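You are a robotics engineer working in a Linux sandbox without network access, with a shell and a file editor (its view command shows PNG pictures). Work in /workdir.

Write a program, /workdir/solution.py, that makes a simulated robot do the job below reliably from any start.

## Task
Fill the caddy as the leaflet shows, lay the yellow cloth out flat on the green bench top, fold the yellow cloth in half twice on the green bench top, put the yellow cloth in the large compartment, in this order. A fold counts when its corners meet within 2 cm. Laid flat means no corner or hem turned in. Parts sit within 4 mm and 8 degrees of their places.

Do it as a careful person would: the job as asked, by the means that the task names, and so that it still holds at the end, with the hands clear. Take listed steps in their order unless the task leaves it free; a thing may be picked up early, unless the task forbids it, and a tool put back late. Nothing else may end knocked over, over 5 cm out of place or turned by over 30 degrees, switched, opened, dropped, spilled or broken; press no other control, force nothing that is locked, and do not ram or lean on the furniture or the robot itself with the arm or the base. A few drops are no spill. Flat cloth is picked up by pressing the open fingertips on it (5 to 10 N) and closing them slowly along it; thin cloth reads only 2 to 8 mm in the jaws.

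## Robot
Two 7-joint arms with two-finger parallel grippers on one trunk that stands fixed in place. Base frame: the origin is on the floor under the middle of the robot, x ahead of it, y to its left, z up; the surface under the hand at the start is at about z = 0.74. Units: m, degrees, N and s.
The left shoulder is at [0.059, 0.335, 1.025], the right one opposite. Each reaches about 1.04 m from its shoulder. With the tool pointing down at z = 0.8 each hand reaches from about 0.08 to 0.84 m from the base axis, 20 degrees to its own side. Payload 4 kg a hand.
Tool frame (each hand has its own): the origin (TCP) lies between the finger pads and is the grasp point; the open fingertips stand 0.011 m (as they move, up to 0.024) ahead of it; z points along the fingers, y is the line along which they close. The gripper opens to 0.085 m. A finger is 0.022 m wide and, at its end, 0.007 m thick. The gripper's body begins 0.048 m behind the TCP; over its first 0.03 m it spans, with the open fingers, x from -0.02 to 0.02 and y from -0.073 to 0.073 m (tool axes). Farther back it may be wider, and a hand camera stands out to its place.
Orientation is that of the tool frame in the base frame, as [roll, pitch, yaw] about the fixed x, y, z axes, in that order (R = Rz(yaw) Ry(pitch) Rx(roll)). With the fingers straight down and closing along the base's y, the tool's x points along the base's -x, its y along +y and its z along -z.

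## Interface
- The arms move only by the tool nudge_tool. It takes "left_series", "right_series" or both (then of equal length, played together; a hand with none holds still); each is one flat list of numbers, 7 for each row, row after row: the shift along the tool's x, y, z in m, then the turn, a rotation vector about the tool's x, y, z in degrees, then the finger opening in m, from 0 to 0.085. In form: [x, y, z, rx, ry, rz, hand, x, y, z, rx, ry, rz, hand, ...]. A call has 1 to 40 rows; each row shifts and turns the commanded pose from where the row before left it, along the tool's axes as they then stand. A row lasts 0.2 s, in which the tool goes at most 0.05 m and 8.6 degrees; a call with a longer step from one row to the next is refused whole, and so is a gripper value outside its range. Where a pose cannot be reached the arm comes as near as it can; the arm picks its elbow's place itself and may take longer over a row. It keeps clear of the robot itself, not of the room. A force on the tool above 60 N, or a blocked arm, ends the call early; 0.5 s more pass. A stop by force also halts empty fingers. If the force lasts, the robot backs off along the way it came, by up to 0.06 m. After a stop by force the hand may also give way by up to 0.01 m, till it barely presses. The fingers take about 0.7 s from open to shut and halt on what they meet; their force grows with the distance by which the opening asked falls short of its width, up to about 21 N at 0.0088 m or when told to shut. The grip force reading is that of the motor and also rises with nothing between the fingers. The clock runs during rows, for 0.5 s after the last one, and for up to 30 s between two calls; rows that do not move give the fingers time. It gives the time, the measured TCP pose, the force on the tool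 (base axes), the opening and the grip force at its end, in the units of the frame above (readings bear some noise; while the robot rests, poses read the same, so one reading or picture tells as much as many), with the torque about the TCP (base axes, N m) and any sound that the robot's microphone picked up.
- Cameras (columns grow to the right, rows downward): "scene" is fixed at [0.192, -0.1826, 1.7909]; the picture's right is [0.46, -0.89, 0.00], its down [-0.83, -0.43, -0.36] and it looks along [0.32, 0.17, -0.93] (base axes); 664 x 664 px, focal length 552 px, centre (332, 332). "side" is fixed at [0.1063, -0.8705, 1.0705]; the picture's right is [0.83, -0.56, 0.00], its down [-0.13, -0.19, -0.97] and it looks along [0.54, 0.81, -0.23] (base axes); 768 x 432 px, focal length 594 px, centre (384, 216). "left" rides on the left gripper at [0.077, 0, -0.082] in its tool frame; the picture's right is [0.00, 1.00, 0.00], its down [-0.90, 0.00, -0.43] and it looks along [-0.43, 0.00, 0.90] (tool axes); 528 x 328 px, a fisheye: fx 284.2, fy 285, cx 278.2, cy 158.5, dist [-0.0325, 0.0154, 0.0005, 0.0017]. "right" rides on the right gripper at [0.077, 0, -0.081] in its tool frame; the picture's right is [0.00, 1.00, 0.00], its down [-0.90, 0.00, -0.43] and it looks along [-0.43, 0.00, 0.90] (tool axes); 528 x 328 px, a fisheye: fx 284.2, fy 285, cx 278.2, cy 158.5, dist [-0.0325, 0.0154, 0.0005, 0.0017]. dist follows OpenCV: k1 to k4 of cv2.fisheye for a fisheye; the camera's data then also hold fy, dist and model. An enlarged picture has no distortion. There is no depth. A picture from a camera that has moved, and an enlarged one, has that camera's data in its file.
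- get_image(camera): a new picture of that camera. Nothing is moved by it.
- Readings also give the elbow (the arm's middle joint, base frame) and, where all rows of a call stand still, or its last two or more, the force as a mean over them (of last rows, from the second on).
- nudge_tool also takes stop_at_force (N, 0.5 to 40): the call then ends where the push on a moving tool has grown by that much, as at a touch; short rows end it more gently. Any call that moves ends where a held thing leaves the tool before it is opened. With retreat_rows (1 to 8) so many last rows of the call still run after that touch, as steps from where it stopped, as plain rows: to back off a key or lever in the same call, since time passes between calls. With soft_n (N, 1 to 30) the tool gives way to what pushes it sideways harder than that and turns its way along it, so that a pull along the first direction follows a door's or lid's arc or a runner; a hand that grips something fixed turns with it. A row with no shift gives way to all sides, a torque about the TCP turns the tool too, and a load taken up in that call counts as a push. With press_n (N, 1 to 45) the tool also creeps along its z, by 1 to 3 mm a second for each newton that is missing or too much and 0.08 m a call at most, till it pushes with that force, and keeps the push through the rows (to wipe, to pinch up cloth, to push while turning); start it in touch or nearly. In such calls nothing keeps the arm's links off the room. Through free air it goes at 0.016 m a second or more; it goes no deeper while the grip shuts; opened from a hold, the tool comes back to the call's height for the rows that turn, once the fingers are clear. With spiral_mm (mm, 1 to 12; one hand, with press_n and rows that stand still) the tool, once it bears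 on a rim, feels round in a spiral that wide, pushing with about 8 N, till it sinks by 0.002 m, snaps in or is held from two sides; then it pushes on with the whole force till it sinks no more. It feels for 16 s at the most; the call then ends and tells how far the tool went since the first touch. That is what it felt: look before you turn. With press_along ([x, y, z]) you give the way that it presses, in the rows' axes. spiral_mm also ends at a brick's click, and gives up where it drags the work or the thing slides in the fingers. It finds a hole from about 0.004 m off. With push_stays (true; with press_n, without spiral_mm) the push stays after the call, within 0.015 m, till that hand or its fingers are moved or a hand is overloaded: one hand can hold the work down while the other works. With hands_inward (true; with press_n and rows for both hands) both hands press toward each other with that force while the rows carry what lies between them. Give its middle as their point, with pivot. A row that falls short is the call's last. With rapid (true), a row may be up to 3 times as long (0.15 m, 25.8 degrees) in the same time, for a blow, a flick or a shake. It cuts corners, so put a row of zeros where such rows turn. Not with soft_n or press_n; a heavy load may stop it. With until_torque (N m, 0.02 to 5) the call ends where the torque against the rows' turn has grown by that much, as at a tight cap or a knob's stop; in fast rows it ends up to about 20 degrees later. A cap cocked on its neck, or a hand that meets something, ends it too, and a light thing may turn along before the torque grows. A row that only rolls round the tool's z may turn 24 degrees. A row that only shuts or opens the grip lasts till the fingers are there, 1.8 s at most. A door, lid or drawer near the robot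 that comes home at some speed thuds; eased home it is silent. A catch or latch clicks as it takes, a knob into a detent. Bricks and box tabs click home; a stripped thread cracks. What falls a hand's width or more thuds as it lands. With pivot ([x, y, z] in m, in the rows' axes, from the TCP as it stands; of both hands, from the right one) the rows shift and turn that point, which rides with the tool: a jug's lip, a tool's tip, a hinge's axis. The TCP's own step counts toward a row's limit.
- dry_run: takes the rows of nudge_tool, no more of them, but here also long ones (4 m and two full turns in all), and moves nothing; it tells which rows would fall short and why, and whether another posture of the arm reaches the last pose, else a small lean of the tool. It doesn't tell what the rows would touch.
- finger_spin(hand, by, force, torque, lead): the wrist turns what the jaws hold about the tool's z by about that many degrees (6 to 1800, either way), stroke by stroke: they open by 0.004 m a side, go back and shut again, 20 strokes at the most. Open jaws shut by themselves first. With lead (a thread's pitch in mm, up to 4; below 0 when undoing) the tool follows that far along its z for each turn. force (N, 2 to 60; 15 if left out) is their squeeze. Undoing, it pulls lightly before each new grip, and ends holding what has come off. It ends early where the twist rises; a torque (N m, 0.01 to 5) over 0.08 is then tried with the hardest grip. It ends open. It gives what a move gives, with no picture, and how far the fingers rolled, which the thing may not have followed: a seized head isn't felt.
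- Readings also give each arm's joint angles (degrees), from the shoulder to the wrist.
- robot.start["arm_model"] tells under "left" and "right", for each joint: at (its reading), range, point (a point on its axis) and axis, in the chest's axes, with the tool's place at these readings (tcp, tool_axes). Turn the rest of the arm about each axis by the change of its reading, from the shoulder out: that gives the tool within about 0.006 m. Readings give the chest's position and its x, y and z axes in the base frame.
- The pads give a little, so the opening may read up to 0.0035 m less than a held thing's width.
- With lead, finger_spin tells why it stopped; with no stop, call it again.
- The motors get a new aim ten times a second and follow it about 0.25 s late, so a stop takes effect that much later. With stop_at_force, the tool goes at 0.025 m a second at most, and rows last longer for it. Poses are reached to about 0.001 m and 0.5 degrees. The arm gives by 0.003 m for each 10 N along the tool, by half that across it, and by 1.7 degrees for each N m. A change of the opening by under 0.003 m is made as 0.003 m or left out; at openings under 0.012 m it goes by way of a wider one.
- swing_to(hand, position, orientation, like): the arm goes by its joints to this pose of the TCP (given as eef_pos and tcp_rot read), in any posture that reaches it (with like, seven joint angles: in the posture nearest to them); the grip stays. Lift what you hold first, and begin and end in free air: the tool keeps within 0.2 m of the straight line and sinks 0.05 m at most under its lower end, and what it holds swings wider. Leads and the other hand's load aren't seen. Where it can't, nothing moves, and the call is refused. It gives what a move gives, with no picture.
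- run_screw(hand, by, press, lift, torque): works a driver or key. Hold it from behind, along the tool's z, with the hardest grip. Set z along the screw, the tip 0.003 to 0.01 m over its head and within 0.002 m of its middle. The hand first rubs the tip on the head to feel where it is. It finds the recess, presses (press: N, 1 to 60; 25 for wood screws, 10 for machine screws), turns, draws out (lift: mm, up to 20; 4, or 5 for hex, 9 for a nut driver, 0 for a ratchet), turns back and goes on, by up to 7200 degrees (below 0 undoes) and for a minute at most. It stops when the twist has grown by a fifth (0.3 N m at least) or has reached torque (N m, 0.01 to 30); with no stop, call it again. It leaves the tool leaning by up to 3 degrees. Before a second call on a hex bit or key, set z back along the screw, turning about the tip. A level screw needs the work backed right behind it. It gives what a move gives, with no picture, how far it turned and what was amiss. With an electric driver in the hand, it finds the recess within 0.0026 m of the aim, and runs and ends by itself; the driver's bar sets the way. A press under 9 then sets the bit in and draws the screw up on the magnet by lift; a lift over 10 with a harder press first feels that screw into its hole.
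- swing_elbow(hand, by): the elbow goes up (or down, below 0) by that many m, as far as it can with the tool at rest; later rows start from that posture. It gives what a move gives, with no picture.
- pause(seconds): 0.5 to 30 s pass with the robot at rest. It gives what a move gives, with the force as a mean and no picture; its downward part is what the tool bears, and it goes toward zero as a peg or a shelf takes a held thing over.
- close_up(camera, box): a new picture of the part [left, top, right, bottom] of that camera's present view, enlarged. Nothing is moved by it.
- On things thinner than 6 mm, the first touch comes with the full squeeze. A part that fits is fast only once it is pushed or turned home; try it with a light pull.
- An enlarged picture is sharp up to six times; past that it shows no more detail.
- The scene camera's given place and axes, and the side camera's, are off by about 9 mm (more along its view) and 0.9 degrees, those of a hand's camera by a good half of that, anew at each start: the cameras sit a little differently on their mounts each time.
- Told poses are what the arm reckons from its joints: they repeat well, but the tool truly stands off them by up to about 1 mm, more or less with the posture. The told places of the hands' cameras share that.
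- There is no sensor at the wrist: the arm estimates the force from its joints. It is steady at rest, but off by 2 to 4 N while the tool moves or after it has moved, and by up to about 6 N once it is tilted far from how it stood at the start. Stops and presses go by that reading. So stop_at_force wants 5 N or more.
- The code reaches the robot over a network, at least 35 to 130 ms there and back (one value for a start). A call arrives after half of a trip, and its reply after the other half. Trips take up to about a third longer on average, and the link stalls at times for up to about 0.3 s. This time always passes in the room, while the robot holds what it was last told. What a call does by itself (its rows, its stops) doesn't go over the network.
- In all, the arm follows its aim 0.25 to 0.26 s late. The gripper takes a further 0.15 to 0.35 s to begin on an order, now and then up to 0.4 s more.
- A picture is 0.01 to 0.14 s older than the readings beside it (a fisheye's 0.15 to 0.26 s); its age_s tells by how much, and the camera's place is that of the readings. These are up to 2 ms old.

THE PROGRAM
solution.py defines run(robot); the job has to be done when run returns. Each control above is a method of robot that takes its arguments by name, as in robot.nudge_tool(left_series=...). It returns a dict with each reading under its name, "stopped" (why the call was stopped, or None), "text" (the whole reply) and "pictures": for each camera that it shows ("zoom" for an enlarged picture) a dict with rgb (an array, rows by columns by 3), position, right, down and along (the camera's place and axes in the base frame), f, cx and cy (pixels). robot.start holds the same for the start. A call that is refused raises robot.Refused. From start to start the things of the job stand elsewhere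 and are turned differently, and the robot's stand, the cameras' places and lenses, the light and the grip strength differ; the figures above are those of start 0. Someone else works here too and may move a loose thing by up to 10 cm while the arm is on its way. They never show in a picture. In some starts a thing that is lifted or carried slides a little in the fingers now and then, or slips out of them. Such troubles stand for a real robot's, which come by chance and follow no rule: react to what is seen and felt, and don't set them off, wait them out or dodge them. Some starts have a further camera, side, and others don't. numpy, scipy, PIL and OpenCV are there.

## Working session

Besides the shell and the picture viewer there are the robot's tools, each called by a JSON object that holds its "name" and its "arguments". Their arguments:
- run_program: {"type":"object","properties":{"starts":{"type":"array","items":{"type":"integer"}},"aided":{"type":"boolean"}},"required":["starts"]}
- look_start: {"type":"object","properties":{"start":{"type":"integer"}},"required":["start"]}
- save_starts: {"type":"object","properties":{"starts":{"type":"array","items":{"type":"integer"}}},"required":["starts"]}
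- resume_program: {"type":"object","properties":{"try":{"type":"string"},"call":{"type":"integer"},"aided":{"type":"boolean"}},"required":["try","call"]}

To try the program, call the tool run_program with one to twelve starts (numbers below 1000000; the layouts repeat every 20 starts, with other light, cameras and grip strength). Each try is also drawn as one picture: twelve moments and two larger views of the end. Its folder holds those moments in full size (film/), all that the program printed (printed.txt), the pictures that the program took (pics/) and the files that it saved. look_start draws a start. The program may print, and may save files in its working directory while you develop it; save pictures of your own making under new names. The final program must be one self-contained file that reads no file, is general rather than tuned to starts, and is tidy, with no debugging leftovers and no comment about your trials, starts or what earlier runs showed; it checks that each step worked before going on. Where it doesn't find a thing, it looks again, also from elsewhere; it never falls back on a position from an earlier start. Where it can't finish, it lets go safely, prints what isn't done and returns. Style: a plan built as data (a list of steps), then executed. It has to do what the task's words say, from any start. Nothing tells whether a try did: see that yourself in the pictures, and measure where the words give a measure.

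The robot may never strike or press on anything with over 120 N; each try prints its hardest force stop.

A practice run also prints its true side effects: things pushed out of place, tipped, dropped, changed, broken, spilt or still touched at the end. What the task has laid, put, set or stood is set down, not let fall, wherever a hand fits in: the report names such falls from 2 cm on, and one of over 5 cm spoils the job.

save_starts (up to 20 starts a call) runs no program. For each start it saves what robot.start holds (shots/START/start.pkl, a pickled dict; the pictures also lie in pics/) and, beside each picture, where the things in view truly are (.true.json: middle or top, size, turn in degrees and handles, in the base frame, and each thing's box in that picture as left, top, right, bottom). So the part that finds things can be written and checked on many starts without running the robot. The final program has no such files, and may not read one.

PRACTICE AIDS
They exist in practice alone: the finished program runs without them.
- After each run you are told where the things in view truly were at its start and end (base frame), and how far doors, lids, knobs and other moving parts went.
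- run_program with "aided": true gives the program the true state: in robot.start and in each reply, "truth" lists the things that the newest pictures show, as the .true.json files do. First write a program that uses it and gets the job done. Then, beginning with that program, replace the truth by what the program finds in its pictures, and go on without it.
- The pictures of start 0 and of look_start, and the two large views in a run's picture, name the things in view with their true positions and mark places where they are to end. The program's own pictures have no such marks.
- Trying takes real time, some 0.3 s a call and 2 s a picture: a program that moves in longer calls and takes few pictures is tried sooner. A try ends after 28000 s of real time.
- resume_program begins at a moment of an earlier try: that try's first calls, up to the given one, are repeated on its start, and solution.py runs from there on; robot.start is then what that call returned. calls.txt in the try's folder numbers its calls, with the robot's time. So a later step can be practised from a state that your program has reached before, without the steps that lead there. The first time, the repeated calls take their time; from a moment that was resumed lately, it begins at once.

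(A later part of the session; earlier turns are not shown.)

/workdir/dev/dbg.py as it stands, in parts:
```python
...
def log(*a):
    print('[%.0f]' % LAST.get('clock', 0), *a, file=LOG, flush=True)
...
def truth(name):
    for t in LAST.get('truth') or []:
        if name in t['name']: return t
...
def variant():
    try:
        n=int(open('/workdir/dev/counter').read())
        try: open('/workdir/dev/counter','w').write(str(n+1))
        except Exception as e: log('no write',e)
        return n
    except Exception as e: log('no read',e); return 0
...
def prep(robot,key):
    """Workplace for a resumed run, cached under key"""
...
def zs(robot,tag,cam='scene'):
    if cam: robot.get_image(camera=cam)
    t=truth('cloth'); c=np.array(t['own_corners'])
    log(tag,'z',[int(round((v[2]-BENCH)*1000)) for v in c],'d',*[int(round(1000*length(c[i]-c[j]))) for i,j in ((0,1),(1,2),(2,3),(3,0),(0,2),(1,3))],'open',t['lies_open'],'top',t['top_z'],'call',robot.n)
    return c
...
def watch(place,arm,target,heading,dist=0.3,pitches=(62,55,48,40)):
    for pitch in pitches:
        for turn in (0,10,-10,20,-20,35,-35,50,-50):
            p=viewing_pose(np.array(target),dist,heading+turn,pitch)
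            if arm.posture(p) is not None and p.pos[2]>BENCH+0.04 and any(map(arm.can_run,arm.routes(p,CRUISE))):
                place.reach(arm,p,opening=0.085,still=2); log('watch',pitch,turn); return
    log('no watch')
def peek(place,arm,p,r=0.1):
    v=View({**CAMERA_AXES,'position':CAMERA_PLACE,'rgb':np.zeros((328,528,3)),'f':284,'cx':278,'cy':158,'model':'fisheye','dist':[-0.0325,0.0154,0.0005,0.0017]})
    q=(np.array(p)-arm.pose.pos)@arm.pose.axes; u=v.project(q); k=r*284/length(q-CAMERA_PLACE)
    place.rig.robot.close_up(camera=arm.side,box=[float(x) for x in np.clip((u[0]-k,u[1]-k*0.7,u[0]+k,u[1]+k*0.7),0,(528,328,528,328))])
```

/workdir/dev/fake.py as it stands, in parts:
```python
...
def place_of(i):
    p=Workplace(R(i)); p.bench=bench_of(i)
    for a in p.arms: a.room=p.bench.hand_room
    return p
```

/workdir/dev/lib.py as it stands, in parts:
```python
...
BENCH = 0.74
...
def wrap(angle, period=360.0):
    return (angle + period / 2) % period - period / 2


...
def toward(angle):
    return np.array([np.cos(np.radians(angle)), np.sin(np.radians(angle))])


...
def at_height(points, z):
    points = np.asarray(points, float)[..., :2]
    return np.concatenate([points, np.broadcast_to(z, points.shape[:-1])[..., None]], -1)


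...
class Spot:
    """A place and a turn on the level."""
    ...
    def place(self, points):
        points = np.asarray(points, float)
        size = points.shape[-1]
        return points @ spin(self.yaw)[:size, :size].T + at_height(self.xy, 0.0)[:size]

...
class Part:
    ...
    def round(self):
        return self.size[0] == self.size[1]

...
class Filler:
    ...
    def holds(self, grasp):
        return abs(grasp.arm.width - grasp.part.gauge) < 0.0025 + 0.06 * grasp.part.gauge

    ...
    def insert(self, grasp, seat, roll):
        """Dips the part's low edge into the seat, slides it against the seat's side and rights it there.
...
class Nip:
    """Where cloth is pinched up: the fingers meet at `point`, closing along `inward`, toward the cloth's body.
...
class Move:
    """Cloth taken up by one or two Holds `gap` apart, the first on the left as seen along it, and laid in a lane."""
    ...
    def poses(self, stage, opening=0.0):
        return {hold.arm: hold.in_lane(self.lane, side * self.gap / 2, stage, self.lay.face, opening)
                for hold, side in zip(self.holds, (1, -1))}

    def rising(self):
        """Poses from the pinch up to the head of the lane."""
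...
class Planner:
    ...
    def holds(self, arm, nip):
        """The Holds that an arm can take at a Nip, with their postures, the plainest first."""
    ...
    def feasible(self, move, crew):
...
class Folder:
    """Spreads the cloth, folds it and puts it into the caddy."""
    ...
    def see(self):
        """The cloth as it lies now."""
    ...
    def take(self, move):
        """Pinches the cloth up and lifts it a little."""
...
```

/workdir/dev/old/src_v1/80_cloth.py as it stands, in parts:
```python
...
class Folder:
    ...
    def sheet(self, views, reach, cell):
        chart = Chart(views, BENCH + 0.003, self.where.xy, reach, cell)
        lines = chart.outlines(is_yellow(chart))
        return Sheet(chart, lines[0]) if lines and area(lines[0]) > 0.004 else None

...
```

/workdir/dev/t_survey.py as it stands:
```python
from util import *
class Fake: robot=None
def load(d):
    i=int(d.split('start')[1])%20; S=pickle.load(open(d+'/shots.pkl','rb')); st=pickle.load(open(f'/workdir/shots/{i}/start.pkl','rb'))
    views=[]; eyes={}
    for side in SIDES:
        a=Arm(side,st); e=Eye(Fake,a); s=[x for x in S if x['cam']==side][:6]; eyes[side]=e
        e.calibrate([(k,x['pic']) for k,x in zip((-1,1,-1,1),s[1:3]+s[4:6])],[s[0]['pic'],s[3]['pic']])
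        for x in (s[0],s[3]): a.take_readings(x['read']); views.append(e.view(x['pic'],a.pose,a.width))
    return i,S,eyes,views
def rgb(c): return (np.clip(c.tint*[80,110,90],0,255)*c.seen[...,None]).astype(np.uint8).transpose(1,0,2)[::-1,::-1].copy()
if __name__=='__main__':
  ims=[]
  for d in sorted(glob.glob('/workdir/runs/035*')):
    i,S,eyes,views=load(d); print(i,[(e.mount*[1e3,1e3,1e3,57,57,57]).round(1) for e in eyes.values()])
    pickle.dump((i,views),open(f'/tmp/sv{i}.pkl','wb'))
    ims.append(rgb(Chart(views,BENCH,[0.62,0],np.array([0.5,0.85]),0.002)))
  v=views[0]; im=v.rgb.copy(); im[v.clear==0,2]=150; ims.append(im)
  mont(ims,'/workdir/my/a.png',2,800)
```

```bash
cd /workdir/dev; cat src/60_filling.py; cat dbg.py; cat e22.py; cat build.sh
```

```text
# ---------------------------------------------------------------- filling the caddy

@dataclass(frozen=True)
class Grasp:
    """How a hand holds a part: pitched about the closing line, and `shift` off its middle toward the camera."""
    arm: Arm
    part: Part
    pitch: float
    shift: float

    def pose(self, spot, foot, roll=0.0):
        """The tool's pose for the part at a Spot that is turned like the hand's heading; `roll` tips it on its side."""
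        tips = [-self.shift, 0.0, self.part.tips + 0.008 * abs(toward(self.pitch)[1])]
        upright = with_tips_at(tips, 0.0, lean_toward((1.0, 0.0), self.pitch), self.part.gauge)
        turn = spin(spot.yaw) @ turn_matrix(np.radians([roll, 0.0, 0.0]))
        foot += abs(toward(roll)[1]) * self.part.size[1] / 2
        return Pose.from_axes(at_height(spot.xy, foot) + turn @ upright.pos, turn @ upright.axes)

    def strain(self, spot, roll):
        """The wrist's angle when it stands the part at a Spot, or None if it cannot."""
        postures = [self.arm.posture(self.pose(spot, BENCH + height, roll)) for height in (0.0, 0.07)]
        return None if any(joints is None for joints in postures) else float(np.degrees(postures[0][6]))

    def least_roll(self, spot, roll):
        """How much of a roll has to stay for the arm to reach a Spot."""
        return next((roll * share for share in (0.0, 0.3, 0.6) if self.strain(spot, roll * share) is not None), roll)

    def solid(self, points):
        """Points of the held part in the tool's frame."""
        pose = self.pose(Spot(np.zeros(2)), 0.0)
        return (points - pose.pos) @ pose.axes


@dataclass(frozen=True)
class Transfer:
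    grasp: Grasp
    source: Spot
    goal: Spot
    roll: float
    seats: bool
    cost: float


class Filler:
    """Takes parts from the bench to their places in the caddy."""

    PITCHES = (0, 7, -7, 14, -14, 22, -22)
    RELAY_COST = 10
    GOES = 10

    def __init__(self, place):
        self.place, self.rig, self.bench = place, place.rig, place.bench
        self.seated = []

    def fit(self, part):
        for _ in range(self.GOES):
            try:
                if self.attempt(part):
                    self.seated.append(part)
                    return
            except Mishap as mishap:
                print(f"{part.name}: {mishap}")
        raise Trouble(f"the {part.name} does not get into its place")

    def attempt(self, part):
        """Moves a part to its seat or to where the other hand can take it; tells whether it is seated."""
        self.find(part)
        transfer = self.plan(part)
        arm = transfer.grasp.arm
        self.examine(arm, part, transfer.source.yaw)
        transfer = self.plan(part)
        if transfer.grasp.arm is not arm:
            return False
        grasp = self.pick(transfer.grasp, transfer.source)
        if not transfer.seats:
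            self.set_down(grasp, transfer.goal)
            return False
        seat = self.sight_seat(grasp, transfer)
        if seat is None:
            self.set_down(grasp, transfer.source)
            self.place.survey(self.loose())
            raise Mishap("the caddy is not where it was")
        if not self.insert(grasp, seat, transfer.roll):
            self.rig.go(arm, arm.aim.shifted(0.03 * UP), speed=0.06)
            self.set_down(grasp, transfer.source)
            raise Mishap("it did not go home")
        return True

    def loose(self):
        return [part for part in PARTS if part not in self.seated]

    # ---- finding

    def find(self, part):
        for shift in ((0.0, 0.0), (-0.06, 0.03)):
            if part not in self.bench.spots:
                self.place.survey(self.loose(), shift)
        if part not in self.bench.spots:
            raise Trouble(f"the {part.name} is not in sight")

    def examine(self, arm, part, heading):
        """Measures from close by where a part stands."""
        for _ in range(3):
            guess = self.bench.spots.pop(part)
            view = self.place.look_at(arm, at_height(guess.xy, BENCH + 0.02), 0.17 + 0.4 * part.size[0], heading)
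            spot = self.bench.search([view], part, guess.xy, 0.2, 0.0015)
            if spot is None:
                raise Mishap("it is not where it was")
            fitted, share = fit_part(view, part, spot)
            self.bench.spots[part] = fitted if share > 0.4 else spot
            log('examine',part.name,round(share,2),off(part,fitted),off(part,spot))
            if share > 0.4 and length(spot.xy - guess.xy) < 0.04:
                return
        raise Trouble(f"the {part.name} does not stand as it should")

    # ---- planning

    def finger_room(self, grasp, spot):
        side = grasp.part.size[1] / 2 + 0.015
        fingers = block((-grasp.shift - 0.011, -grasp.shift + 0.011), (-side - 0.012, -side, side, side + 0.012), [0])
        return float(self.bench.room(spot.place(fingers), but=grasp.part).min())

    def ways(self, grasp, spot, step, rolls=(0,)):
        """The turns of a Spot, `step` apart, at which a grasp works, each with its roll and its wrist angle."""
        turned = [replace(spot, yaw=spot.yaw + turn) for turn in range(0, 360, step)]
        return [(way, roll, strain) for way in turned for roll in rolls
                if (strain := grasp.strain(way, roll)) is not None]

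    def transfer(self, arm, part, source, goal, seats):
        """The easiest way for an arm to take a part from one Spot to another, or None."""
        step = 30 if part.round else 180
        shifts = (0.035, 0.06) if part is DIVIDER else (0.0,) if part.round else (0.0, 0.03)
        rolls = (0,) if not seats else (12, -12) if part is DIVIDER else (6, -6, 9, -9)
        best = None
        for pitch, shift in itertools.product(self.PITCHES, shifts):
            grasp, base = Grasp(arm, part, pitch, shift), abs(pitch) + 150 * (shift - shifts[0])
            goals = self.ways(grasp, goal, 180 if seats else step, rolls) if not best or base < best.cost else []
            goals = [(end, roll, last, abs(grasp.least_roll(end, roll))) for end, roll, last in goals]
            for start, _, first in self.ways(grasp, source, step) if goals else []:
                cramped = 1200 * np.clip(0.012 - self.finger_room(grasp, start), 0.0, 0.03)
                for end, roll, last, slant in goals:
                    cost = base + cramped + abs(roll) / 10 + slant * (30 if part is DIVIDER else 2.5)
                    cost += (abs(first - last) + abs(first) / 2) / 100
                    if not best or cost < best.cost:
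                        best = Transfer(grasp, start, end, roll, seats, cost)
        return best

    def free_spots(self, part):
        """Spots on the open bench with room for a part and for fingers, those between the arms first."""
        near = np.array([0.48, 0.0])
        grid = block(np.arange(-0.3, 0.31, 0.03), np.arange(-0.39, 0.4, 0.03), [0.0])[:, :2] + near
        outline = block(np.linspace(-0.5, 0.5, 7) * part.size[0], np.array([-0.5, 0.5]) * part.size[1], [0.0])
        spots = []
        for yaw in (0,) if part.round else (0, 45, 90, 135):
            points = grid[:, None] + Spot(np.zeros(2), yaw).place(outline[:, :2])
            room = np.minimum(self.bench.room(points, but=part), self.bench.inset(points)).min(1)
            spots += [(length(xy - near) - 4 * min(gap, 0.06), Spot(xy, yaw)) for xy, gap in zip(grid, room) if gap > 0.03]
        return [spot for _, spot in sorted(spots, key=lambda pair: pair[0])]

    def plan(self, part):
        """A Transfer to the part's seat, or else to a Spot from which one is possible."""
        source, seat = self.bench.spots[part], part.seat_in(self.bench.caddy)
        arms = sorted(self.place.arms, key=lambda arm: length(arm.shoulder[:2] - seat.xy))
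        options = [way for arm in arms if (way := self.transfer(arm, part, source, seat, True))]
        if all(way.cost > self.RELAY_COST for way in options):
            relays = (self.relay(arms, part, source, spot, seat) for spot in self.free_spots(part)[:40])
            options += itertools.islice(filter(None, relays), 3)
        if not options:
            raise Trouble(f"no hand can bring the {part.name} to its place")
        return min(options, key=lambda way: way.cost)

    def relay(self, arms, part, source, spot, seat):
        """The first of two Transfers that seat a part by way of a Spot, with the cost of both, or None."""
        second = self.transfer(arms[0], part, spot, seat, True)
        firsts = [way for arm in arms if second and (way := self.transfer(arm, part, source, spot, False))]
        first = min(firsts, key=lambda way: way.cost, default=None)
        return first and replace(first, cost=first.cost + second.cost + self.RELAY_COST)

    # ---- handling

    def holds(self, grasp):
        return abs(grasp.arm.width - grasp.part.gauge) < 0.0025 + 0.06 * grasp.part.gauge

    def let_go(self, arm):
        self.rig.grip({arm: arm.width + 0.007}, 2)
        self.rig.go(arm, arm.aim.shifted(np.clip(BENCH + 0.08 - arm.aim.pos[2], 0.005, 0.045) * UP), speed=0.12)

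    def pick(self, grasp, spot):
        """Grips a part where it stands; returns the grasp as it turned out."""
        arm, part, pose = grasp.arm, grasp.part, grasp.pose(spot, BENCH)
        spare = np.clip(2 * self.finger_room(grasp, spot) + 0.02, 0.012, 0.03)
        above = pose.shifted((part.size[2] - part.tips + 0.015) * UP)
        self.place.reach(arm, above, opening=part.size[1] + spare, still=3)
        found, share = fit_part(self.place.eyes[arm].look(), part, spot, (20, 10, 4))
        log('pre',part.name,round(share,2),(spot.local(found.xy)*1000).round(1),off(part,found))
        if share < 0.35 or length(found.xy - spot.xy) > 0.006:
            raise Mishap("it is not where it was")
        blocked = self.rig.feel(arm, pose, pose.pos[2])
        if not blocked or arm.pose.pos[2] < pose.pos[2] + 0.003:
            self.rig.trim(arm, pose)
            if self.clasp(grasp):
                hand = Spot(spot.xy + (arm.pose.pos - pose.pos)[:2], spot.yaw)
                found, share = fit_part(self.place.eyes[arm].look(), part, hand, (14, 8, 4))
                log('picked',part.name,arm.side,grasp.pitch,arm.width,round(share,2),(hand.local(found.xy)*1000).round(1),off(part,found))
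                del self.bench.spots[part]
                return replace(grasp, shift=grasp.shift + (hand.local(found.xy)[0] if share > 0.4 else 0.0))
        self.let_go(arm)
        raise Mishap("the fingers did not get hold of it")

    def clasp(self, grasp):
        self.rig.grip({grasp.arm: grasp.part.size[1]}, 2)
        self.rig.grip({grasp.arm: 0.0})
        return self.holds(grasp)

    def check_hold(self, grasp):
        if not self.holds(grasp):
            log('LOST',grasp.arm.width); show(grasp.arm); self.rig.robot.get_image(camera='scene'); log(tr(grasp.part))
            self.let_go(grasp.arm)
            raise Mishap("it slipped out of the fingers")

    def carry(self, grasp, spot, roll=0.0):
        """Carries the held part to just over a Spot."""
        arm = grasp.arm
        line = np.linspace(arm.aim.pos[:2], spot.xy, 20)
        height = 0.085 if self.bench.cloth.gap(line).min() < grasp.part.size[0] / 2 + 0.04 else 0.056
        goal = grasp.pose(spot, BENCH + 0.056, roll)
        level = grasp.pose(spot, BENCH + 0.056, grasp.least_roll(spot, roll))
        if not self.rig.travel(arm, level, level.pos[2] + height - 0.056, speed=0.12) or self.holds(grasp):
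            self.rig.go(arm, goal, speed=0.12, still=2)
        self.check_hold(grasp)

    def set_down(self, grasp, spot):
        arm, pose = grasp.arm, grasp.pose(spot, BENCH)
        self.carry(grasp, spot)
        self.rig.feel(arm, pose.shifted(-0.002 * UP), pose.pos[2])
        self.rig.bear_down(arm, [arm.aim] * 5, 6)
        log('set',grasp.part.name,round((arm.pose.pos[2]-pose.pos[2])*1000,1))
        self.let_go(arm)
        self.bench.spots[grasp.part] = spot

    def sight_seat(self, grasp, transfer):
        """Carries the part over its seat and looks at the caddy; returns the seat as it lies now, or None."""
        arm, views = grasp.arm, []
        self.carry(grasp, transfer.goal, transfer.roll)
        over = arm.aim
        for pose in (over.shifted(at_height(shift * toward(over.heading), 0.0)) for shift in (0.0, 0.04, -0.04)):
            if views and not arm.can_run([pose]):
                continue
            if views:
                self.rig.go(arm, pose, speed=0.1, still=2)
            views.append(self.place.eyes[arm].look(None, [grasp.solid(grasp.part.shape[0])]))
            caddy = fit_caddy(views, self.bench.caddy, (16, 8, 6, 3, 2))
            log('hover',caddy and offc(caddy), 'in hand',inhand(grasp),transfer.roll,grasp.least_roll(transfer.goal,transfer.roll))
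            if caddy is not None:
                self.bench.caddy, seat = caddy, grasp.part.seat_in(caddy)
                return replace(seat, yaw=transfer.goal.yaw + wrap(seat.yaw - transfer.goal.yaw, 180))
        return None

    def insert(self, grasp, seat, roll):
        """Dips the part's low edge into the seat, slides it against the seat's side and rights it there.

        Returns whether it is home; if not, it is in the hand.
        """
        arm, part = grasp.arm, grasp.part
        side, last = np.sign(roll), grasp.least_roll(seat, roll)
        home = grasp.pose(seat, CADDY_FLOOR, last)

        def pose(x, y, tilt, foot):
            return grasp.pose(replace(seat, xy=seat.place([x, side * y])), foot, tilt)

        sweep = 0.0 if part.round else 0.0025
        entry = pose(sweep, 0.0025, roll, CADDY_FLOOR)
        self.rig.go(arm, entry.at(arm.aim.pos[2]), speed=0.05)
        self.rig.feel(arm, entry.shifted((part.rim - 0.004) * UP), entry.pos[2] + part.rim)
        foot = CADDY_FLOOR + arm.pose.pos[2] - entry.pos[2]
        rows = (0, 2, 7, 9, 15, 21, 24, 30)
        course = np.array([(sweep, 0.0025, roll), (sweep, 0.0025, roll), (-sweep, 0.0025, roll), (0, 0.0025, roll),
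                           (0, -0.0028, roll), (0, -0.002, last), (0, 0, last), (0, 0, last)])
        steps = np.array([np.interp(range(rows[-1]), rows, values) for values in course.T]).T
        self.rig.bear_down(arm, [pose(*step, foot) for step in steps], 6)
        if arm.pose.pos[2] > home.pos[2] + 0.0015:
            self.rig.bear_down(arm, [arm.aim] * 8, 9)
        log('foot',round((foot-CADDY_FLOOR)*1000,1),'left',round((arm.pose.pos[2]-home.pos[2])*1000,1),arm.force,inhand(grasp))
        self.check_hold(grasp)
        if arm.pose.pos[2] > home.pos[2] + 0.009:
            return False
        rise = self.feel_top(grasp, home)
        self.rig.robot.get_image(camera=arm.side)
        t=tr(part); c=truth('wooden caddy'); log('SEATED',part.name,'rise',round(rise*1000,1),t and ((Spot(np.array(c['centre'][:2]),c['yaw']).local(t['centre'])-part.seat[:2])*1000).round(1),t and round((t['centre'][2]-part.size[2]/2-CADDY_FLOOR)*1000),t and t.get('tilt'),'caddy',offc(self.bench.caddy))
        if abs(rise) < 0.0025:
            return True
        self.rig.grip({arm: part.size[1] + 0.012})
        self.rig.feel(arm, home.shifted(rise * UP), home.pos[2] + rise)
        self.clasp(grasp)
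        self.check_hold(grasp)
        return False

    def feel_top(self, grasp, home):
        """Lets go and taps the part's top with the shut fingers; returns how far above its place that is."""
        arm, part = grasp.arm, grasp.part
        tap = home.shifted((part.size[2] - part.tips + fingertip(0.0) - fingertip(part.gauge)) * UP)
        self.rig.grip({arm: arm.width + 0.007}, 2)
        self.rig.go(arm, tap.shifted(0.018 * UP), speed=0.08)
        self.rig.grip({arm: 0.0})
        self.rig.feel(arm, tap.shifted(-0.005 * UP), tap.pos[2])
        rise = arm.pose.pos[2] - tap.pos[2]
        self.rig.go(arm, tap.shifted(0.02 * UP), speed=0.08)
        return rise


# ---- development helpers
import pickle, time
np.set_printoptions(precision=4, suppress=True, linewidth=220)
SHOTS = []
LOG = open('log.txt', 'w')
def log(*a):
    print('[%.0f]' % LAST.get('clock', 0), *a, file=LOG, flush=True)
LAST = {}
class Spy:
    def __init__(s, robot):
        s.robot = robot; s.start = robot.start; s.Refused = robot.Refused; s.n = 0; s.verbose = False
        LAST.update(robot.start)
    def __getattr__(s, name):
        def f(**kw):
            r = getattr(s.robot, name)(**kw); s.n += 1
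            LAST.update(r)
            if name in ('get_image', 'close_up'):
                SHOTS.append(dict(n=s.n, cam=kw['camera'], pic=list(r['pictures'].values())[0], truth=r.get('truth'),
                                  read={k: v for k, v in LAST.items() if k not in ('pictures', 'text', 'truth', 'arm_model')}))
            if r.get('stopped') or any('sound' in k or 'heard' in k for k in r):
                if s.verbose or 'changed by as much' not in str(r.get('stopped')):
                    log('  !', s.n, name, str(r.get('stopped'))[:150], {k: v for k, v in r.items() if 'sound' in k or 'heard' in k})
            return r
        return f
def truth(name):
    for t in LAST.get('truth') or []:
        if name in t['name']: return t
def show(arm, tag=''):
    log(tag, arm.side, 'pos', arm.pose.pos, 'h %.1f' % arm.pose.heading, 'err', ((arm.pose.pos - arm.aim.pos) * 1000).round(1), 'F', arm.force, 'w', arm.width, 'q', np.degrees(arm.joints).round())
def save_shots():
    pickle.dump(SHOTS, open('shots.pkl', 'wb'))
NAMES={'divider':'divider','cream brush':'cream shoe brush','black brush':'black shoe brush','dauber':'round dauber','red tin':'red wax tin'}
def tr(p): return truth(NAMES[p.name])
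def off(p,s):
    t=tr(p)
    return t and ((s.local(t['centre'])*1000).round(1).tolist(),0 if p.round else round(float(wrap(s.yaw-t['yaw'],180)),1))
def offc(s):
    t=truth('wooden caddy')
    return t and ((s.local(t['centre'])*1000).round(1).tolist(),round(float(wrap(s.yaw-t['yaw'])),2))
def inhand(g):
    t=tr(g.part)
    return t and (((np.array(t['centre'])-g.arm.pose.pos)@g.arm.pose.axes-g.solid(np.array([0,0,g.part.size[2]/2])))*1000).round(1).tolist()+[t.get('tilt')]
def cloth(robot,tag,cam='scene'):
    if cam: robot.get_image(camera=cam)
    t=truth('cloth')
    if t is None: log(tag,'not seen'); return None
    c=np.array(t['own_corners']); d=[int(round(1000*length(c[i]-c[j]))) for i,j in ((0,1),(1,2),(2,3),(3,0),(0,2),(1,3))]
    log(tag,t['own_corners'],'open',t['lies_open'],'top',t['top_z'],'d',d)
    return c
def overhead(rig,arm,c,d=0.36,box=MIDDLE_BOX):
    for h in (20,60,100,0,140):
      for pitch in (0,10,20):
        p=viewing_pose(at_height(c,0.74),d,arm.sign*h,pitch)
        if arm.posture(p) is not None:
            rig.travel(arm,p,0.86,still=3,opening=0.085); rig.robot.close_up(camera=arm.side,box=list(box)); return
def variant():
    try:
        n=int(open('/workdir/dev/counter').read())
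        try: open('/workdir/dev/counter','w').write(str(n+1))
        except Exception as e: log('no write',e)
        return n
    except Exception as e: log('no read',e); return 0
MOVES=[]; SHEETS=[]
def note(f,s):
    t=truth('cloth'); c=np.array(t['own_corners']) if t else np.zeros((4,3))
    log('SEE',len(SHEETS),'cover %.2f size %s lacks %s'%(s.cover,(s.size*1000).round(),[int(1000*l.depth) for l in s.lacks((CLOTH_SIDE,CLOTH_SIDE))[:4]]),'UNSEEN'*(len(s.unseen)>0),'| open',t and t['lies_open'],'top',t and t['top_z'],'d',*[int(round(1000*length(c[i]-c[j]))) for i,j in ((0,1),(1,2),(2,3),(3,0),(0,2),(1,3))])
    SHEETS.append(dict(n=len(SHOTS),call=f.rig.robot.n,line=s.line,corner=s.chart.corner,cell=s.chart.cell,tint=np.float16(s.chart.tint),seen=s.chart.seen,truth=t,corners=[(k.tip,k.inward,k.trust) for k in s.corners]))
def save_shots():
    pickle.dump(SHOTS, open('shots.pkl', 'wb')); pickle.dump((SHEETS,MOVES),open('sheets.pkl','wb'))
def prep(robot,key):
    """Workplace for a resumed run, cached under key"""
    import os
    f='/workdir/dev/cache/place_%s.pkl'%key; place=Workplace(robot)
    if os.path.exists(f):
        eyes,state=pickle.load(open(f,'rb'))
        for arm,eye in place.eyes.items(): eye.mount,eye.green=eyes[arm.side]
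        def patch(d):
            p=Patch.__new__(Patch); p.chart=Chart.__new__(Chart); p.chart.__dict__.update(d[0]); p.gaps=d[1]; return p
        b=place.bench=Bench.__new__(Bench); b.size,b.reach=state['size'],state['reach']; b.top=Spot(*state['top']); b.caddy=Spot(*state['caddy'])
        b.leaflet,b.cloth=patch(state['leaflet']),patch(state['cloth']); b.spots={}
        for arm in place.arms: arm.room=b.hand_room
    else:
        place.get_ready(); b=place.bench; b.spots={}
        pickle.dump(({a.side:(e.mount,e.green) for a,e in place.eyes.items()},dict(size=b.size,reach=b.reach,top=(b.top.xy,b.top.yaw),caddy=(b.caddy.xy,b.caddy.yaw),leaflet=(b.leaflet.chart.__dict__,b.leaflet.gaps),cloth=(b.cloth.chart.__dict__,b.cloth.gaps))),open(f,'wb'))
    return place
def zs(robot,tag,cam='scene'):
    if cam: robot.get_image(camera=cam)
    t=truth('cloth'); c=np.array(t['own_corners'])
    log(tag,'z',[int(round((v[2]-BENCH)*1000)) for v in c],'d',*[int(round(1000*length(c[i]-c[j]))) for i,j in ((0,1),(1,2),(2,3),(3,0),(0,2),(1,3))],'open',t['lies_open'],'top',t['top_z'],'call',robot.n)
    return c
def exp(f):
    def run(robot):
        robot=Spy(robot)
        try: f(robot)
        except Exception:
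            import traceback; log(traceback.format_exc())
        finally: save_shots()
    return run
def watch(place,arm,target,heading,dist=0.3,pitches=(62,55,48,40)):
    for pitch in pitches:
        for turn in (0,10,-10,20,-20,35,-35,50,-50):
            p=viewing_pose(np.array(target),dist,heading+turn,pitch)
            if arm.posture(p) is not None and p.pos[2]>BENCH+0.04 and any(map(arm.can_run,arm.routes(p,CRUISE))):
                place.reach(arm,p,opening=0.085,still=2); log('watch',pitch,turn); return
    log('no watch')
def peek(place,arm,p,r=0.1):
    v=View({**CAMERA_AXES,'position':CAMERA_PLACE,'rgb':np.zeros((328,528,3)),'f':284,'cx':278,'cy':158,'model':'fisheye','dist':[-0.0325,0.0154,0.0005,0.0017]})
    q=(np.array(p)-arm.pose.pos)@arm.pose.axes; u=v.project(q); k=r*284/length(q-CAMERA_PLACE)
    place.rig.robot.close_up(camera=arm.side,box=[float(x) for x in np.clip((u[0]-k,u[1]-k*0.7,u[0]+k,u[1]+k*0.7),0,(528,328,528,328))])
@exp
def run(robot):
    place=prep(robot,'45'); rig=place.rig; F=Folder(place); c=zs(robot,'ready'); k=variant(); log('variant',k)
    F.where=Spot(np.array([0.46,0.08]),90.); F.trail=toward(90); F.layers=4; sheet=F.see(); caddy=place.bench.caddy
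    inward = max((toward(sheet.spot.yaw + turn) for turn in (0, 90, 180, 270)), key=lambda way: way @ F.trail)
    spine = sheet.spot.xy + inward * np.quantile((sheet.line - sheet.spot.xy) @ inward, 0.08)
    depth,span,roll=[(0.03,0.046,0),(0.03,0.046,6),(0.026,0.04,28)][k]
    nip = Nip(spine + depth * inward, inward, span=span)
    middle = caddy.place(COMPARTMENT[0])
    lanes = [(0,Spot(middle - 0.068 * toward(caddy.yaw + turn), caddy.yaw + turn)) for turn in (0, 180)]
    move = F.planner.move((nip,), 0.0, STOW, lanes=lanes); h=move.holds[0]; arm=h.arm; other=rig.other(arm); log(arm.side,h.facing,h.pitch,spine,inward)
    place.park(other); place.reach(arm,h.on_bench(0.06,span,roll),opening=span)
    T=at_height(spine+0.015*inward,BENCH+0.01)
    watch(place,other,T,bearing(inward)-90+(0 if abs(wrap(bearing(inward)-90))<90 else 180),0.26); peek(place,other,T,0.06)
    rise=lambda o:abs(toward(roll)[1])*(o/2+0.004)
    rig.move({arm:[h.on_bench(0.006+rise(span),span,roll)]},speed=0.15)
    for a,b in ((span,span),(span,span*0.6),(span*0.6,span*0.3),(span*0.3,0)):
        op=np.linspace(a,b,4); asked=[op[0]]*3+list(op)+[op[-1]]*2; reached=[op[0]]*5+list(op)
        z=arm.aim.pos[2]-h.on_bench(rise(a),a,roll).pos[2]
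        rig.play({arm:[(h.on_bench(z+rise(n),n,roll),x) for n,x in zip(reached,asked)]},press_n=8,press_along=[float(v) for v in -arm.aim.axes[2]])
        log(b,arm.width,'z',round((arm.pose.pos[2]-h.on_bench(rise(b),b,roll).pos[2])*1000,1)); peek(place,other,T,0.06)
    rig.play({arm:[(arm.aim.shifted(0.001*min(r,6)*UP),0.0) for r in range(1,9)]}); log(arm.width)
    F.run(move.rising()[0],speed=0.1,still=2); log(arm.width); peek(place,other,T+0.02*UP,0.08)
    place.park(other)
    F.run(*move.rising()[1:],speed=0.15,still=2); F.lay(move); F.see()
#!/bin/bash
# usage: build.sh [experiment.py]  -> /workdir/solution.py
cd /workdir/dev
first=1; : > lib.py
for f in src/*.py; do [ $first = 1 ] || printf '\n\n' >> lib.py; first=0; cat $f >> lib.py; done
if [ -n "$1" ]; then cat lib.py dbg.py $@ > ../solution.py; else cp lib.py ../solution.py; fi
python3 -c "import ast;ast.parse(open('/workdir/solution.py').read())"
```

```bash
cd /workdir; ls dev; ls dev/cache; cat dev/summ.py | head -50
```

```text
build.sh
cache
cam.py
common.py
common2.py
corners.py
counter
dbg.py
e1.py
e10.py
e11.py
e12.py
e13.py
e14.py
e15.py
e16.py
e17.py
e18.py
e19.py
e2.py
e20.py
e21.py
e22.py
e3.py
e4.py
e5.py
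e6.py
e7.py
e8.py
e9.py
empty.py
fake.py
fb.py
fc.py
feat.py
folds.py
gal.py
kin.py
last.sh
lastn.sh
learn.py
lib.py
mont.py
old
pick.py
regen.py
sheets.py
src
stats.py
stats2.py
strip.py
sub.py
summ.py
t10.py
t11.py
t12.py
t13.py
t2.py
t3.py
t4.py
t5.py
t6.py
t7.py
t8.py
t9.py
t_survey.py
util.py
x0.py
b0.pkl
b1.pkl
b10.pkl
b11.pkl
b12.pkl
b13.pkl
b14.pkl
b15.pkl
b16.pkl
b17.pkl
b18.pkl
b19.pkl
b2.pkl
b3.pkl
b4.pkl
b5.pkl
b6.pkl
b7.pkl
b8.pkl
b9.pkl
feat.pkl
place_45.pkl
place_46.pkl
sh_065_start41.pkl
sh_065_start42.pkl
sh_065_start44.pkl
sh_065_start45.pkl
sh_065_start46.pkl
sh_065_start47.pkl
sh_065_start49.pkl
sh_065_start50.pkl
sh_066_start41.pkl
sh_066_start42.pkl
sh_066_start44.pkl
sh_066_start45.pkl
sh_066_start46.pkl
sh_066_start47.pkl
sh_066_start49.pkl
sh_080_start41.pkl
sh_080_start42.pkl
sh_080_start44.pkl
sh_080_start45.pkl
sh_080_start46.pkl
sh_080_start49.pkl
sh_080_start53.pkl
sh_080_start54.pkl
"""summ.py pattern : one compact block per run"""
import sys,glob,re
for d in sorted(sum([glob.glob('/workdir/runs/'+a) for a in sys.argv[1].split(',')],[])):
    out=[]; t=0
    try: L=open(d+'/log.txt').read().splitlines()
    except Exception as e: print(d,e); continue
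    for l in L:
        m=re.match(r'\[(\d+)\] +(.*)',l)
        if not m: out.append('\n   !'+l[-150:]) if 'Error' in l else None; continue
        t,x=int(m[1]),m[2]
        if x.startswith('STEP'):
            k={'lay the':'\n  LAY','fold the cloth in half again':'\n  F2','fold the':'\n  F1','put the cloth':'\n  STOW'}
            n=next((v for a,v in k.items() if x[5:].startswith(a)),None)
            if n: out.append(f'{n}@{x.split()[-1]}/{t}s')
        elif x.startswith('SEE '):
            m=re.match(r'SEE (\d+) cover (\S+) size \[ *(\d+)\. +(\d+)\. *\] lacks \[(\d+).*open (\S+) top (\S+) d (.*)',x)
            if not m: out.append(x[:60]); continue
            c=float(m[2]); D=list(map(int,m[8].split())); top=0 if m[7]=='None' else round((float(m[7])-.74)*1000)
            cur=[o for o in out if o.startswith('\n  ')][-1][3:5]
            if cur=='LA': out.append(f'[{m[1]}: {c}'+(f' lack{m[5]} min{min(D[:4])}/{min(D[4:])} h{top}' if c>0.9 else '')+']')
            elif cur=='F1': out.append(f'[{m[1]}: {m[3]}x{m[4]} gaps{sorted(D)[:2]} h{top}]')
            else: out.append(f'[{m[1]}: {m[3]}x{m[4]} max{max(D)} {D} h{top}]')
        elif x.startswith('lifted'): out.append('w'+'/'.join(str(round(float(v)*1000,1)) for v in re.findall(r'[\d.e-]+',x.split('] [')[-1])))
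        elif x.startswith('fold'): out.append('trail'+x.split()[-1])
        elif re.match('toss|pair|wipe|fetch',x): out.append(x.split()[0]+('-hem' if 'hem' in x else ''))
        elif x.startswith('move') and x.endswith('face 1') and [o for o in out if o.startswith('\n  ')][-1][3:5]=='LA': out.append('same')
        elif x.startswith('SEATED'): pass
        elif re.match('MISHAP|SPOILT|TROUBLE|STOPPED|LOST|DONE|unreach|!|REC|FINAL',x): out.append('<'+x[:int(sys.argv[2]) if len(sys.argv)>2 else 70]+'>')
    print('==',d.split('/')[-1],f'{t}s',' '.join(out))
```

```bash
cd /workdir/dev; python3 summ.py '080*' 30 | cut -c1-60 | grep -E "==|LAY" | cut -c1-50; cat fake.py; cat pick.py; cat lastn.sh; python3 - <<'E'
import pickle,glob,sys
sys.path.insert(0,'.')
from fake import *
import numpy as np
for i in range(20):
    p=place_of(i); b=p.bench
    c=b.top.place(np.array([[1,1],[1,-1],[-1,-1],[-1,1]])*np.array(b.size)/2)
    pts=b.leaflet.chart.points[b.leaflet.gaps<-1]
    print(i,'x %.2f..%.2f y %.2f..%.2f'%(c[:,0].min(),c[:,0].max(),c[:,1].min(),c[:,1].max()),'yaw %.0f'%((b.top.yaw+45)%90-45),'caddy',b.caddy.xy.round(2),round(b.caddy.yaw),'leaf',pts.min(0).round(2),pts.max(0).round(2))
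E
```

```text
== 080_start41 2237s 
  LAY@160/305s [0: 0.17] toss w0.0 <MISHAP the fin
  LAY@551/1538s [32: 0.3] fetch w6.7 [33: 0.16] to
== 080_start42 1077s 
  LAY@160/314s [0: 0.21] toss w8.5 <! 170 nudge_to
  LAY@269/663s [9: 0.23] toss w3.1 [10: 0.25] toss
== 080_start44 1266s 
  LAY@191/365s [0: 0.23] toss w2.4 [1: 0.36] toss 
  LAY@394/1017s [17: 0.26] toss w0.0 <MISHAP the f
== 080_start45 1268s 
  LAY@141/280s [0: 0.28] toss w2.4 [1: 0.34] toss 
== 080_start46 932s 
  LAY@173/328s [0: 0.18] toss w2.3 [1: 0.37] pair 
== 080_start47 573s <! 31 nudge_tool stopped in ro
== 080_start49 939s 
  LAY@138/258s [0: 0.23] toss w2.2 [1: 0.4] pair w
== 080_start52 324s <! 54 nudge_tool stopped in ro
== 080_start53 1599s 
  LAY@154/286s [0: 0.23] toss w1.5 [1: 0.52] pair-
== 080_start54 1568s <! 54 nudge_tool stopped in r
  LAY@158/299s [0: 0.24] toss w2.5 [1: 0.61] pair-
  LAY@307/811s [13: 0.42] pair-hem w1.5/3.1 [14: 0
"""Offline: a Workplace with a kinematic fake robot, for the planner."""
from t_survey import *
import time,lib
def bench_of(i):
    f=f'/workdir/dev/cache/b{i}.pkl'
    if not os.path.exists(f):
        d=sorted(glob.glob(f'/workdir/runs/03[5678]_start{i}'))[-1]; _,S,eyes,views=load(d); b=Bench(views); b.spots={}
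        os.makedirs('/workdir/dev/cache',exist_ok=True); pickle.dump(b,open(f,'wb'))
    return pickle.load(open(f,'rb'))
class R:
    def __init__(s,i): s.start=pickle.load(open(f'/workdir/shots/{i}/start.pkl','rb'))
def place_of(i):
    p=Workplace(R(i)); p.bench=bench_of(i)
    for a in p.arms: a.room=p.bench.hand_room
    return p
"""pick.py cols size run:k,k,k ... : chosen charts, cropped"""
from sheets import *
ims=[]
for a in sys.argv[3:]:
    r,ks=a.split(':'); d=glob.glob('/workdir/runs/'+r)[0]; S,M=pickle.load(open(d+'/sheets.pkl','rb'))
    ks=sum([list(range(int(k.split('-')[0]),int(k.split('-')[-1])+1)) for k in ks.split(',')],[])
    for k in ks:
        if k>=len(S): continue
        s=S[k]; im=draw(s,[m for m in M if m[0]==s['n']]); n=im.shape[0]; l=s['line']; lo,hi=l.min(0),l.max(0)
        c=(n-1-((lo+hi)/2-s['corner'])[::-1]/s['cell']).astype(int); h=int(max(hi-lo)*500)+25
        im=cv2.resize(np.pad(im,((h,h),(h,h),(0,0)))[c[1]:c[1]+2*h,c[0]:c[0]+2*h],(500,500),interpolation=cv2.INTER_CUBIC)
        cv2.putText(im,f"s{d.split('start')[1]}.{k} c{s['call']}",(60,18),0,0.6,(255,255,255),2); ims.append(im)
mont(ims,'/workdir/my/a.png',int(sys.argv[1]),int(sys.argv[2]))
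#!/bin/bash
# lastn.sh N pattern cols size: logs of the newest N runs and a montage of their own pictures matching pattern
cd /workdir/dev; python3 - "$@" <<'PY'
import sys,glob,pickle,os,re
from mont import mont
n=int(sys.argv[1]); pat=sys.argv[2] if len(sys.argv)>2 else ''; ims=[]
if os.path.exists('/workdir/my/a.png'): os.remove('/workdir/my/a.png')
for d in sorted(glob.glob('/workdir/runs/*'))[-n:]:
    print('==',d[14:]); print(''.join(l[:230].rstrip()+'\n' for l in open(d+'/log.txt') if not re.search(os.environ.get('SKIP','^$'),l)),end='')
    if pat and os.path.exists(d+'/shots.pkl'): ims+=[s['pic']['rgb'] for s in pickle.load(open(d+'/shots.pkl','rb')) if re.search(pat,s['cam'])]
if ims: mont(ims[-int(os.environ.get('NMAX',24)):],'/workdir/my/a.png',int(sys.argv[3]),int(sys.argv[4]))
PY
0 x 0.33..1.03 y -0.75..0.55 yaw 0 caddy [ 0.6  -0.34] 97 leaf [ 0.81 -0.32] [1.01 0.11]
1 x 0.28..0.98 y -0.65..0.64 yaw 0 caddy [ 0.55 -0.22] 343 leaf [ 0.72 -0.18] [0.97 0.3 ]
2 x 0.18..0.88 y -0.65..0.65 yaw 0 caddy [ 0.43 -0.24] 64 leaf [ 0.65 -0.26] [0.86 0.22]
3 x 0.27..0.98 y -0.65..0.65 yaw 0 caddy [ 0.52 -0.3 ] 158 leaf [ 0.73 -0.32] [0.96 0.14]
4 x 0.27..0.98 y -0.65..0.65 yaw 0 caddy [ 0.53 -0.28] 252 leaf [ 0.75 -0.25] [0.96 0.22]
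5 x 0.17..0.88 y -0.80..0.50 yaw 0 caddy [ 0.42 -0.52] 214 leaf [ 0.65 -0.47] [ 0.86 -0.  ]
6 x 0.33..1.03 y -0.75..0.55 yaw 0 caddy [ 0.64 -0.39] 356 leaf [ 0.78 -0.35] [1.02 0.07]
7 x 0.33..1.03 y -0.60..0.70 yaw 0 caddy [ 0.63 -0.15] 9 leaf [ 0.82 -0.27] [1.02 0.19]
8 x 0.17..0.88 y -0.65..0.65 yaw 0 caddy [ 0.45 -0.22] 326 leaf [ 0.66 -0.24] [0.86 0.24]
9 x 0.27..0.98 y -0.65..0.65 yaw 0 caddy [ 0.53 -0.23] 147 leaf [ 0.76 -0.16] [0.96 0.3 ]
10 x 0.33..1.03 y -0.60..0.70 yaw 0 caddy [ 0.67 -0.36] 106 leaf [ 0.73 -0.18] [1.02 0.29]
11 x 0.17..0.88 y -0.75..0.55 yaw 0 caddy [ 0.47 -0.53] 65 leaf [ 0.6  -0.32] [0.86 0.16]
12 x 0.38..1.08 y -0.60..0.70 yaw 0 caddy [ 0.67 -0.27] 169 leaf [ 0.84 -0.08] [1.07 0.35]
13 x 0.27..0.98 y -0.70..0.60 yaw 0 caddy [ 0.59 -0.26] 353 leaf [ 0.74 -0.25] [0.96 0.22]
14 x 0.33..1.03 y -0.65..0.65 yaw 0 caddy [ 0.56 -0.27] 242 leaf [ 0.81 -0.15] [1.02 0.31]
15 x 0.38..1.08 y -0.75..0.55 yaw 0 caddy [ 0.63 -0.44] 275 leaf [ 0.79 -0.31] [1.07 0.16]
16 x 0.28..0.98 y -0.65..0.65 yaw 0 caddy [ 0.56 -0.25] 15 leaf [ 0.75 -0.21] [0.97 0.25]
17 x 0.28..0.98 y -0.65..0.65 yaw 0 caddy [ 0.47 -0.3 ] 200 leaf [ 0.72 -0.14] [0.96 0.32]
18 x 0.23..0.93 y -0.75..0.55 yaw 0 caddy [ 0.48 -0.41] 122 leaf [ 0.72 -0.32] [0.92 0.11]
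19 x 0.28..0.98 y -0.70..0.60 yaw 0 caddy [ 0.54 -0.39] 327 leaf [ 0.76 -0.22] [0.96 0.25]
```

```bash
cd /workdir/dev; cat > e23.py <<'E'
@dataclass(frozen=True)
class Comb(Lay):
    edge: float = 0.3
    @property
    def course(self):
        e=self.edge
        return [(e+0.04,0,self.hang+0.014,65,90),(e+0.04,0,0.07,65,90),(e-0.03,0,0.055,55,85),(e-0.14,0,0.03,10,45),(0,0,self.low,0,self.roll)]
@exp
def run(robot):
    place=prep(robot,'46'); rig=place.rig; F=Folder(place); c=zs(robot,'ready'); k=variant(); log('variant',k); b=place.bench
    F.where=Spot(c[:,:2].mean(0)*0+np.array(truth('cloth')['centre'][:2]) if 'centre' in truth('cloth') else c[:,:2].mean(0),90.); F.layers=2; sheet=F.see(); spot=sheet.spot
    span=[0.07,0.054,0.062][k%3]
    ye=b.top.place(np.array([[1,1],[1,-1],[-1,-1],[-1,1]])*np.array(b.size)/2)[:,1].max(); log('edge',ye,'spot',spot)
    lay=Comb(hang=0.128,width=0.147,run=0.125,roll=38,low=0.016,edge=ye-0.12)
    opts=[]
    for turn in (0,180):
        nip=Nip(spot.xy,toward(spot.yaw+turn),span=span,still=0.0)
        for hold,j in F.planner.holds(rig.left,nip):
            for x in (0.46,0.5,0.42):
                m=Move((hold,),0.0,lay,Spot(np.array([x,0.12]),90.))
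                if F.planner.feasible(m,[(hold,j)]): opts.append((abs(hold.pitch)+abs(wrap(spot.yaw+turn-90))/30+abs(x-0.46)*100,m))
    move=min(opts,key=lambda o:o[0])[1]; h=move.holds[0]; log(h.facing,h.pitch,h.nip,move.lane)
    F.take(move); F.run(*move.rising()[1:],speed=0.15,still=2); zs(robot,'hang')
    for st in lay.course[1:4]:
        F.run(move.poses(st),speed=0.1,still=1); zs(robot,'stage'); log(rig.left.force,rig.left.width)
    lay2=Comb(hang=0.128,width=0.147,run=0.125,roll=38,low=0.016,edge=0.0)
    class L(Lay):
        course=[(0,0,0.016,0,38)]
    move=replace(move,lay=L(hang=0.128,width=0.147,run=0.125,roll=38,low=0.016))
    F.lay(move); zs(robot,'laid'); F.layers=4; sheet=F.see(); zs(robot,'seen',None)
    inward=toward(90); spine=sheet.spot.xy+inward*np.quantile((sheet.line-sheet.spot.xy)@inward,0.08); log('spine',spine,'release',move.lane.xy)
    T=at_height(move.lane.xy+0.03*inward,BENCH+0.01)
    watch(place,rig.left,T,0,0.26); peek(place,rig.left,T,0.1)
E
echo 0 > counter; ./build.sh e23.py
```

```text
(no output)
```

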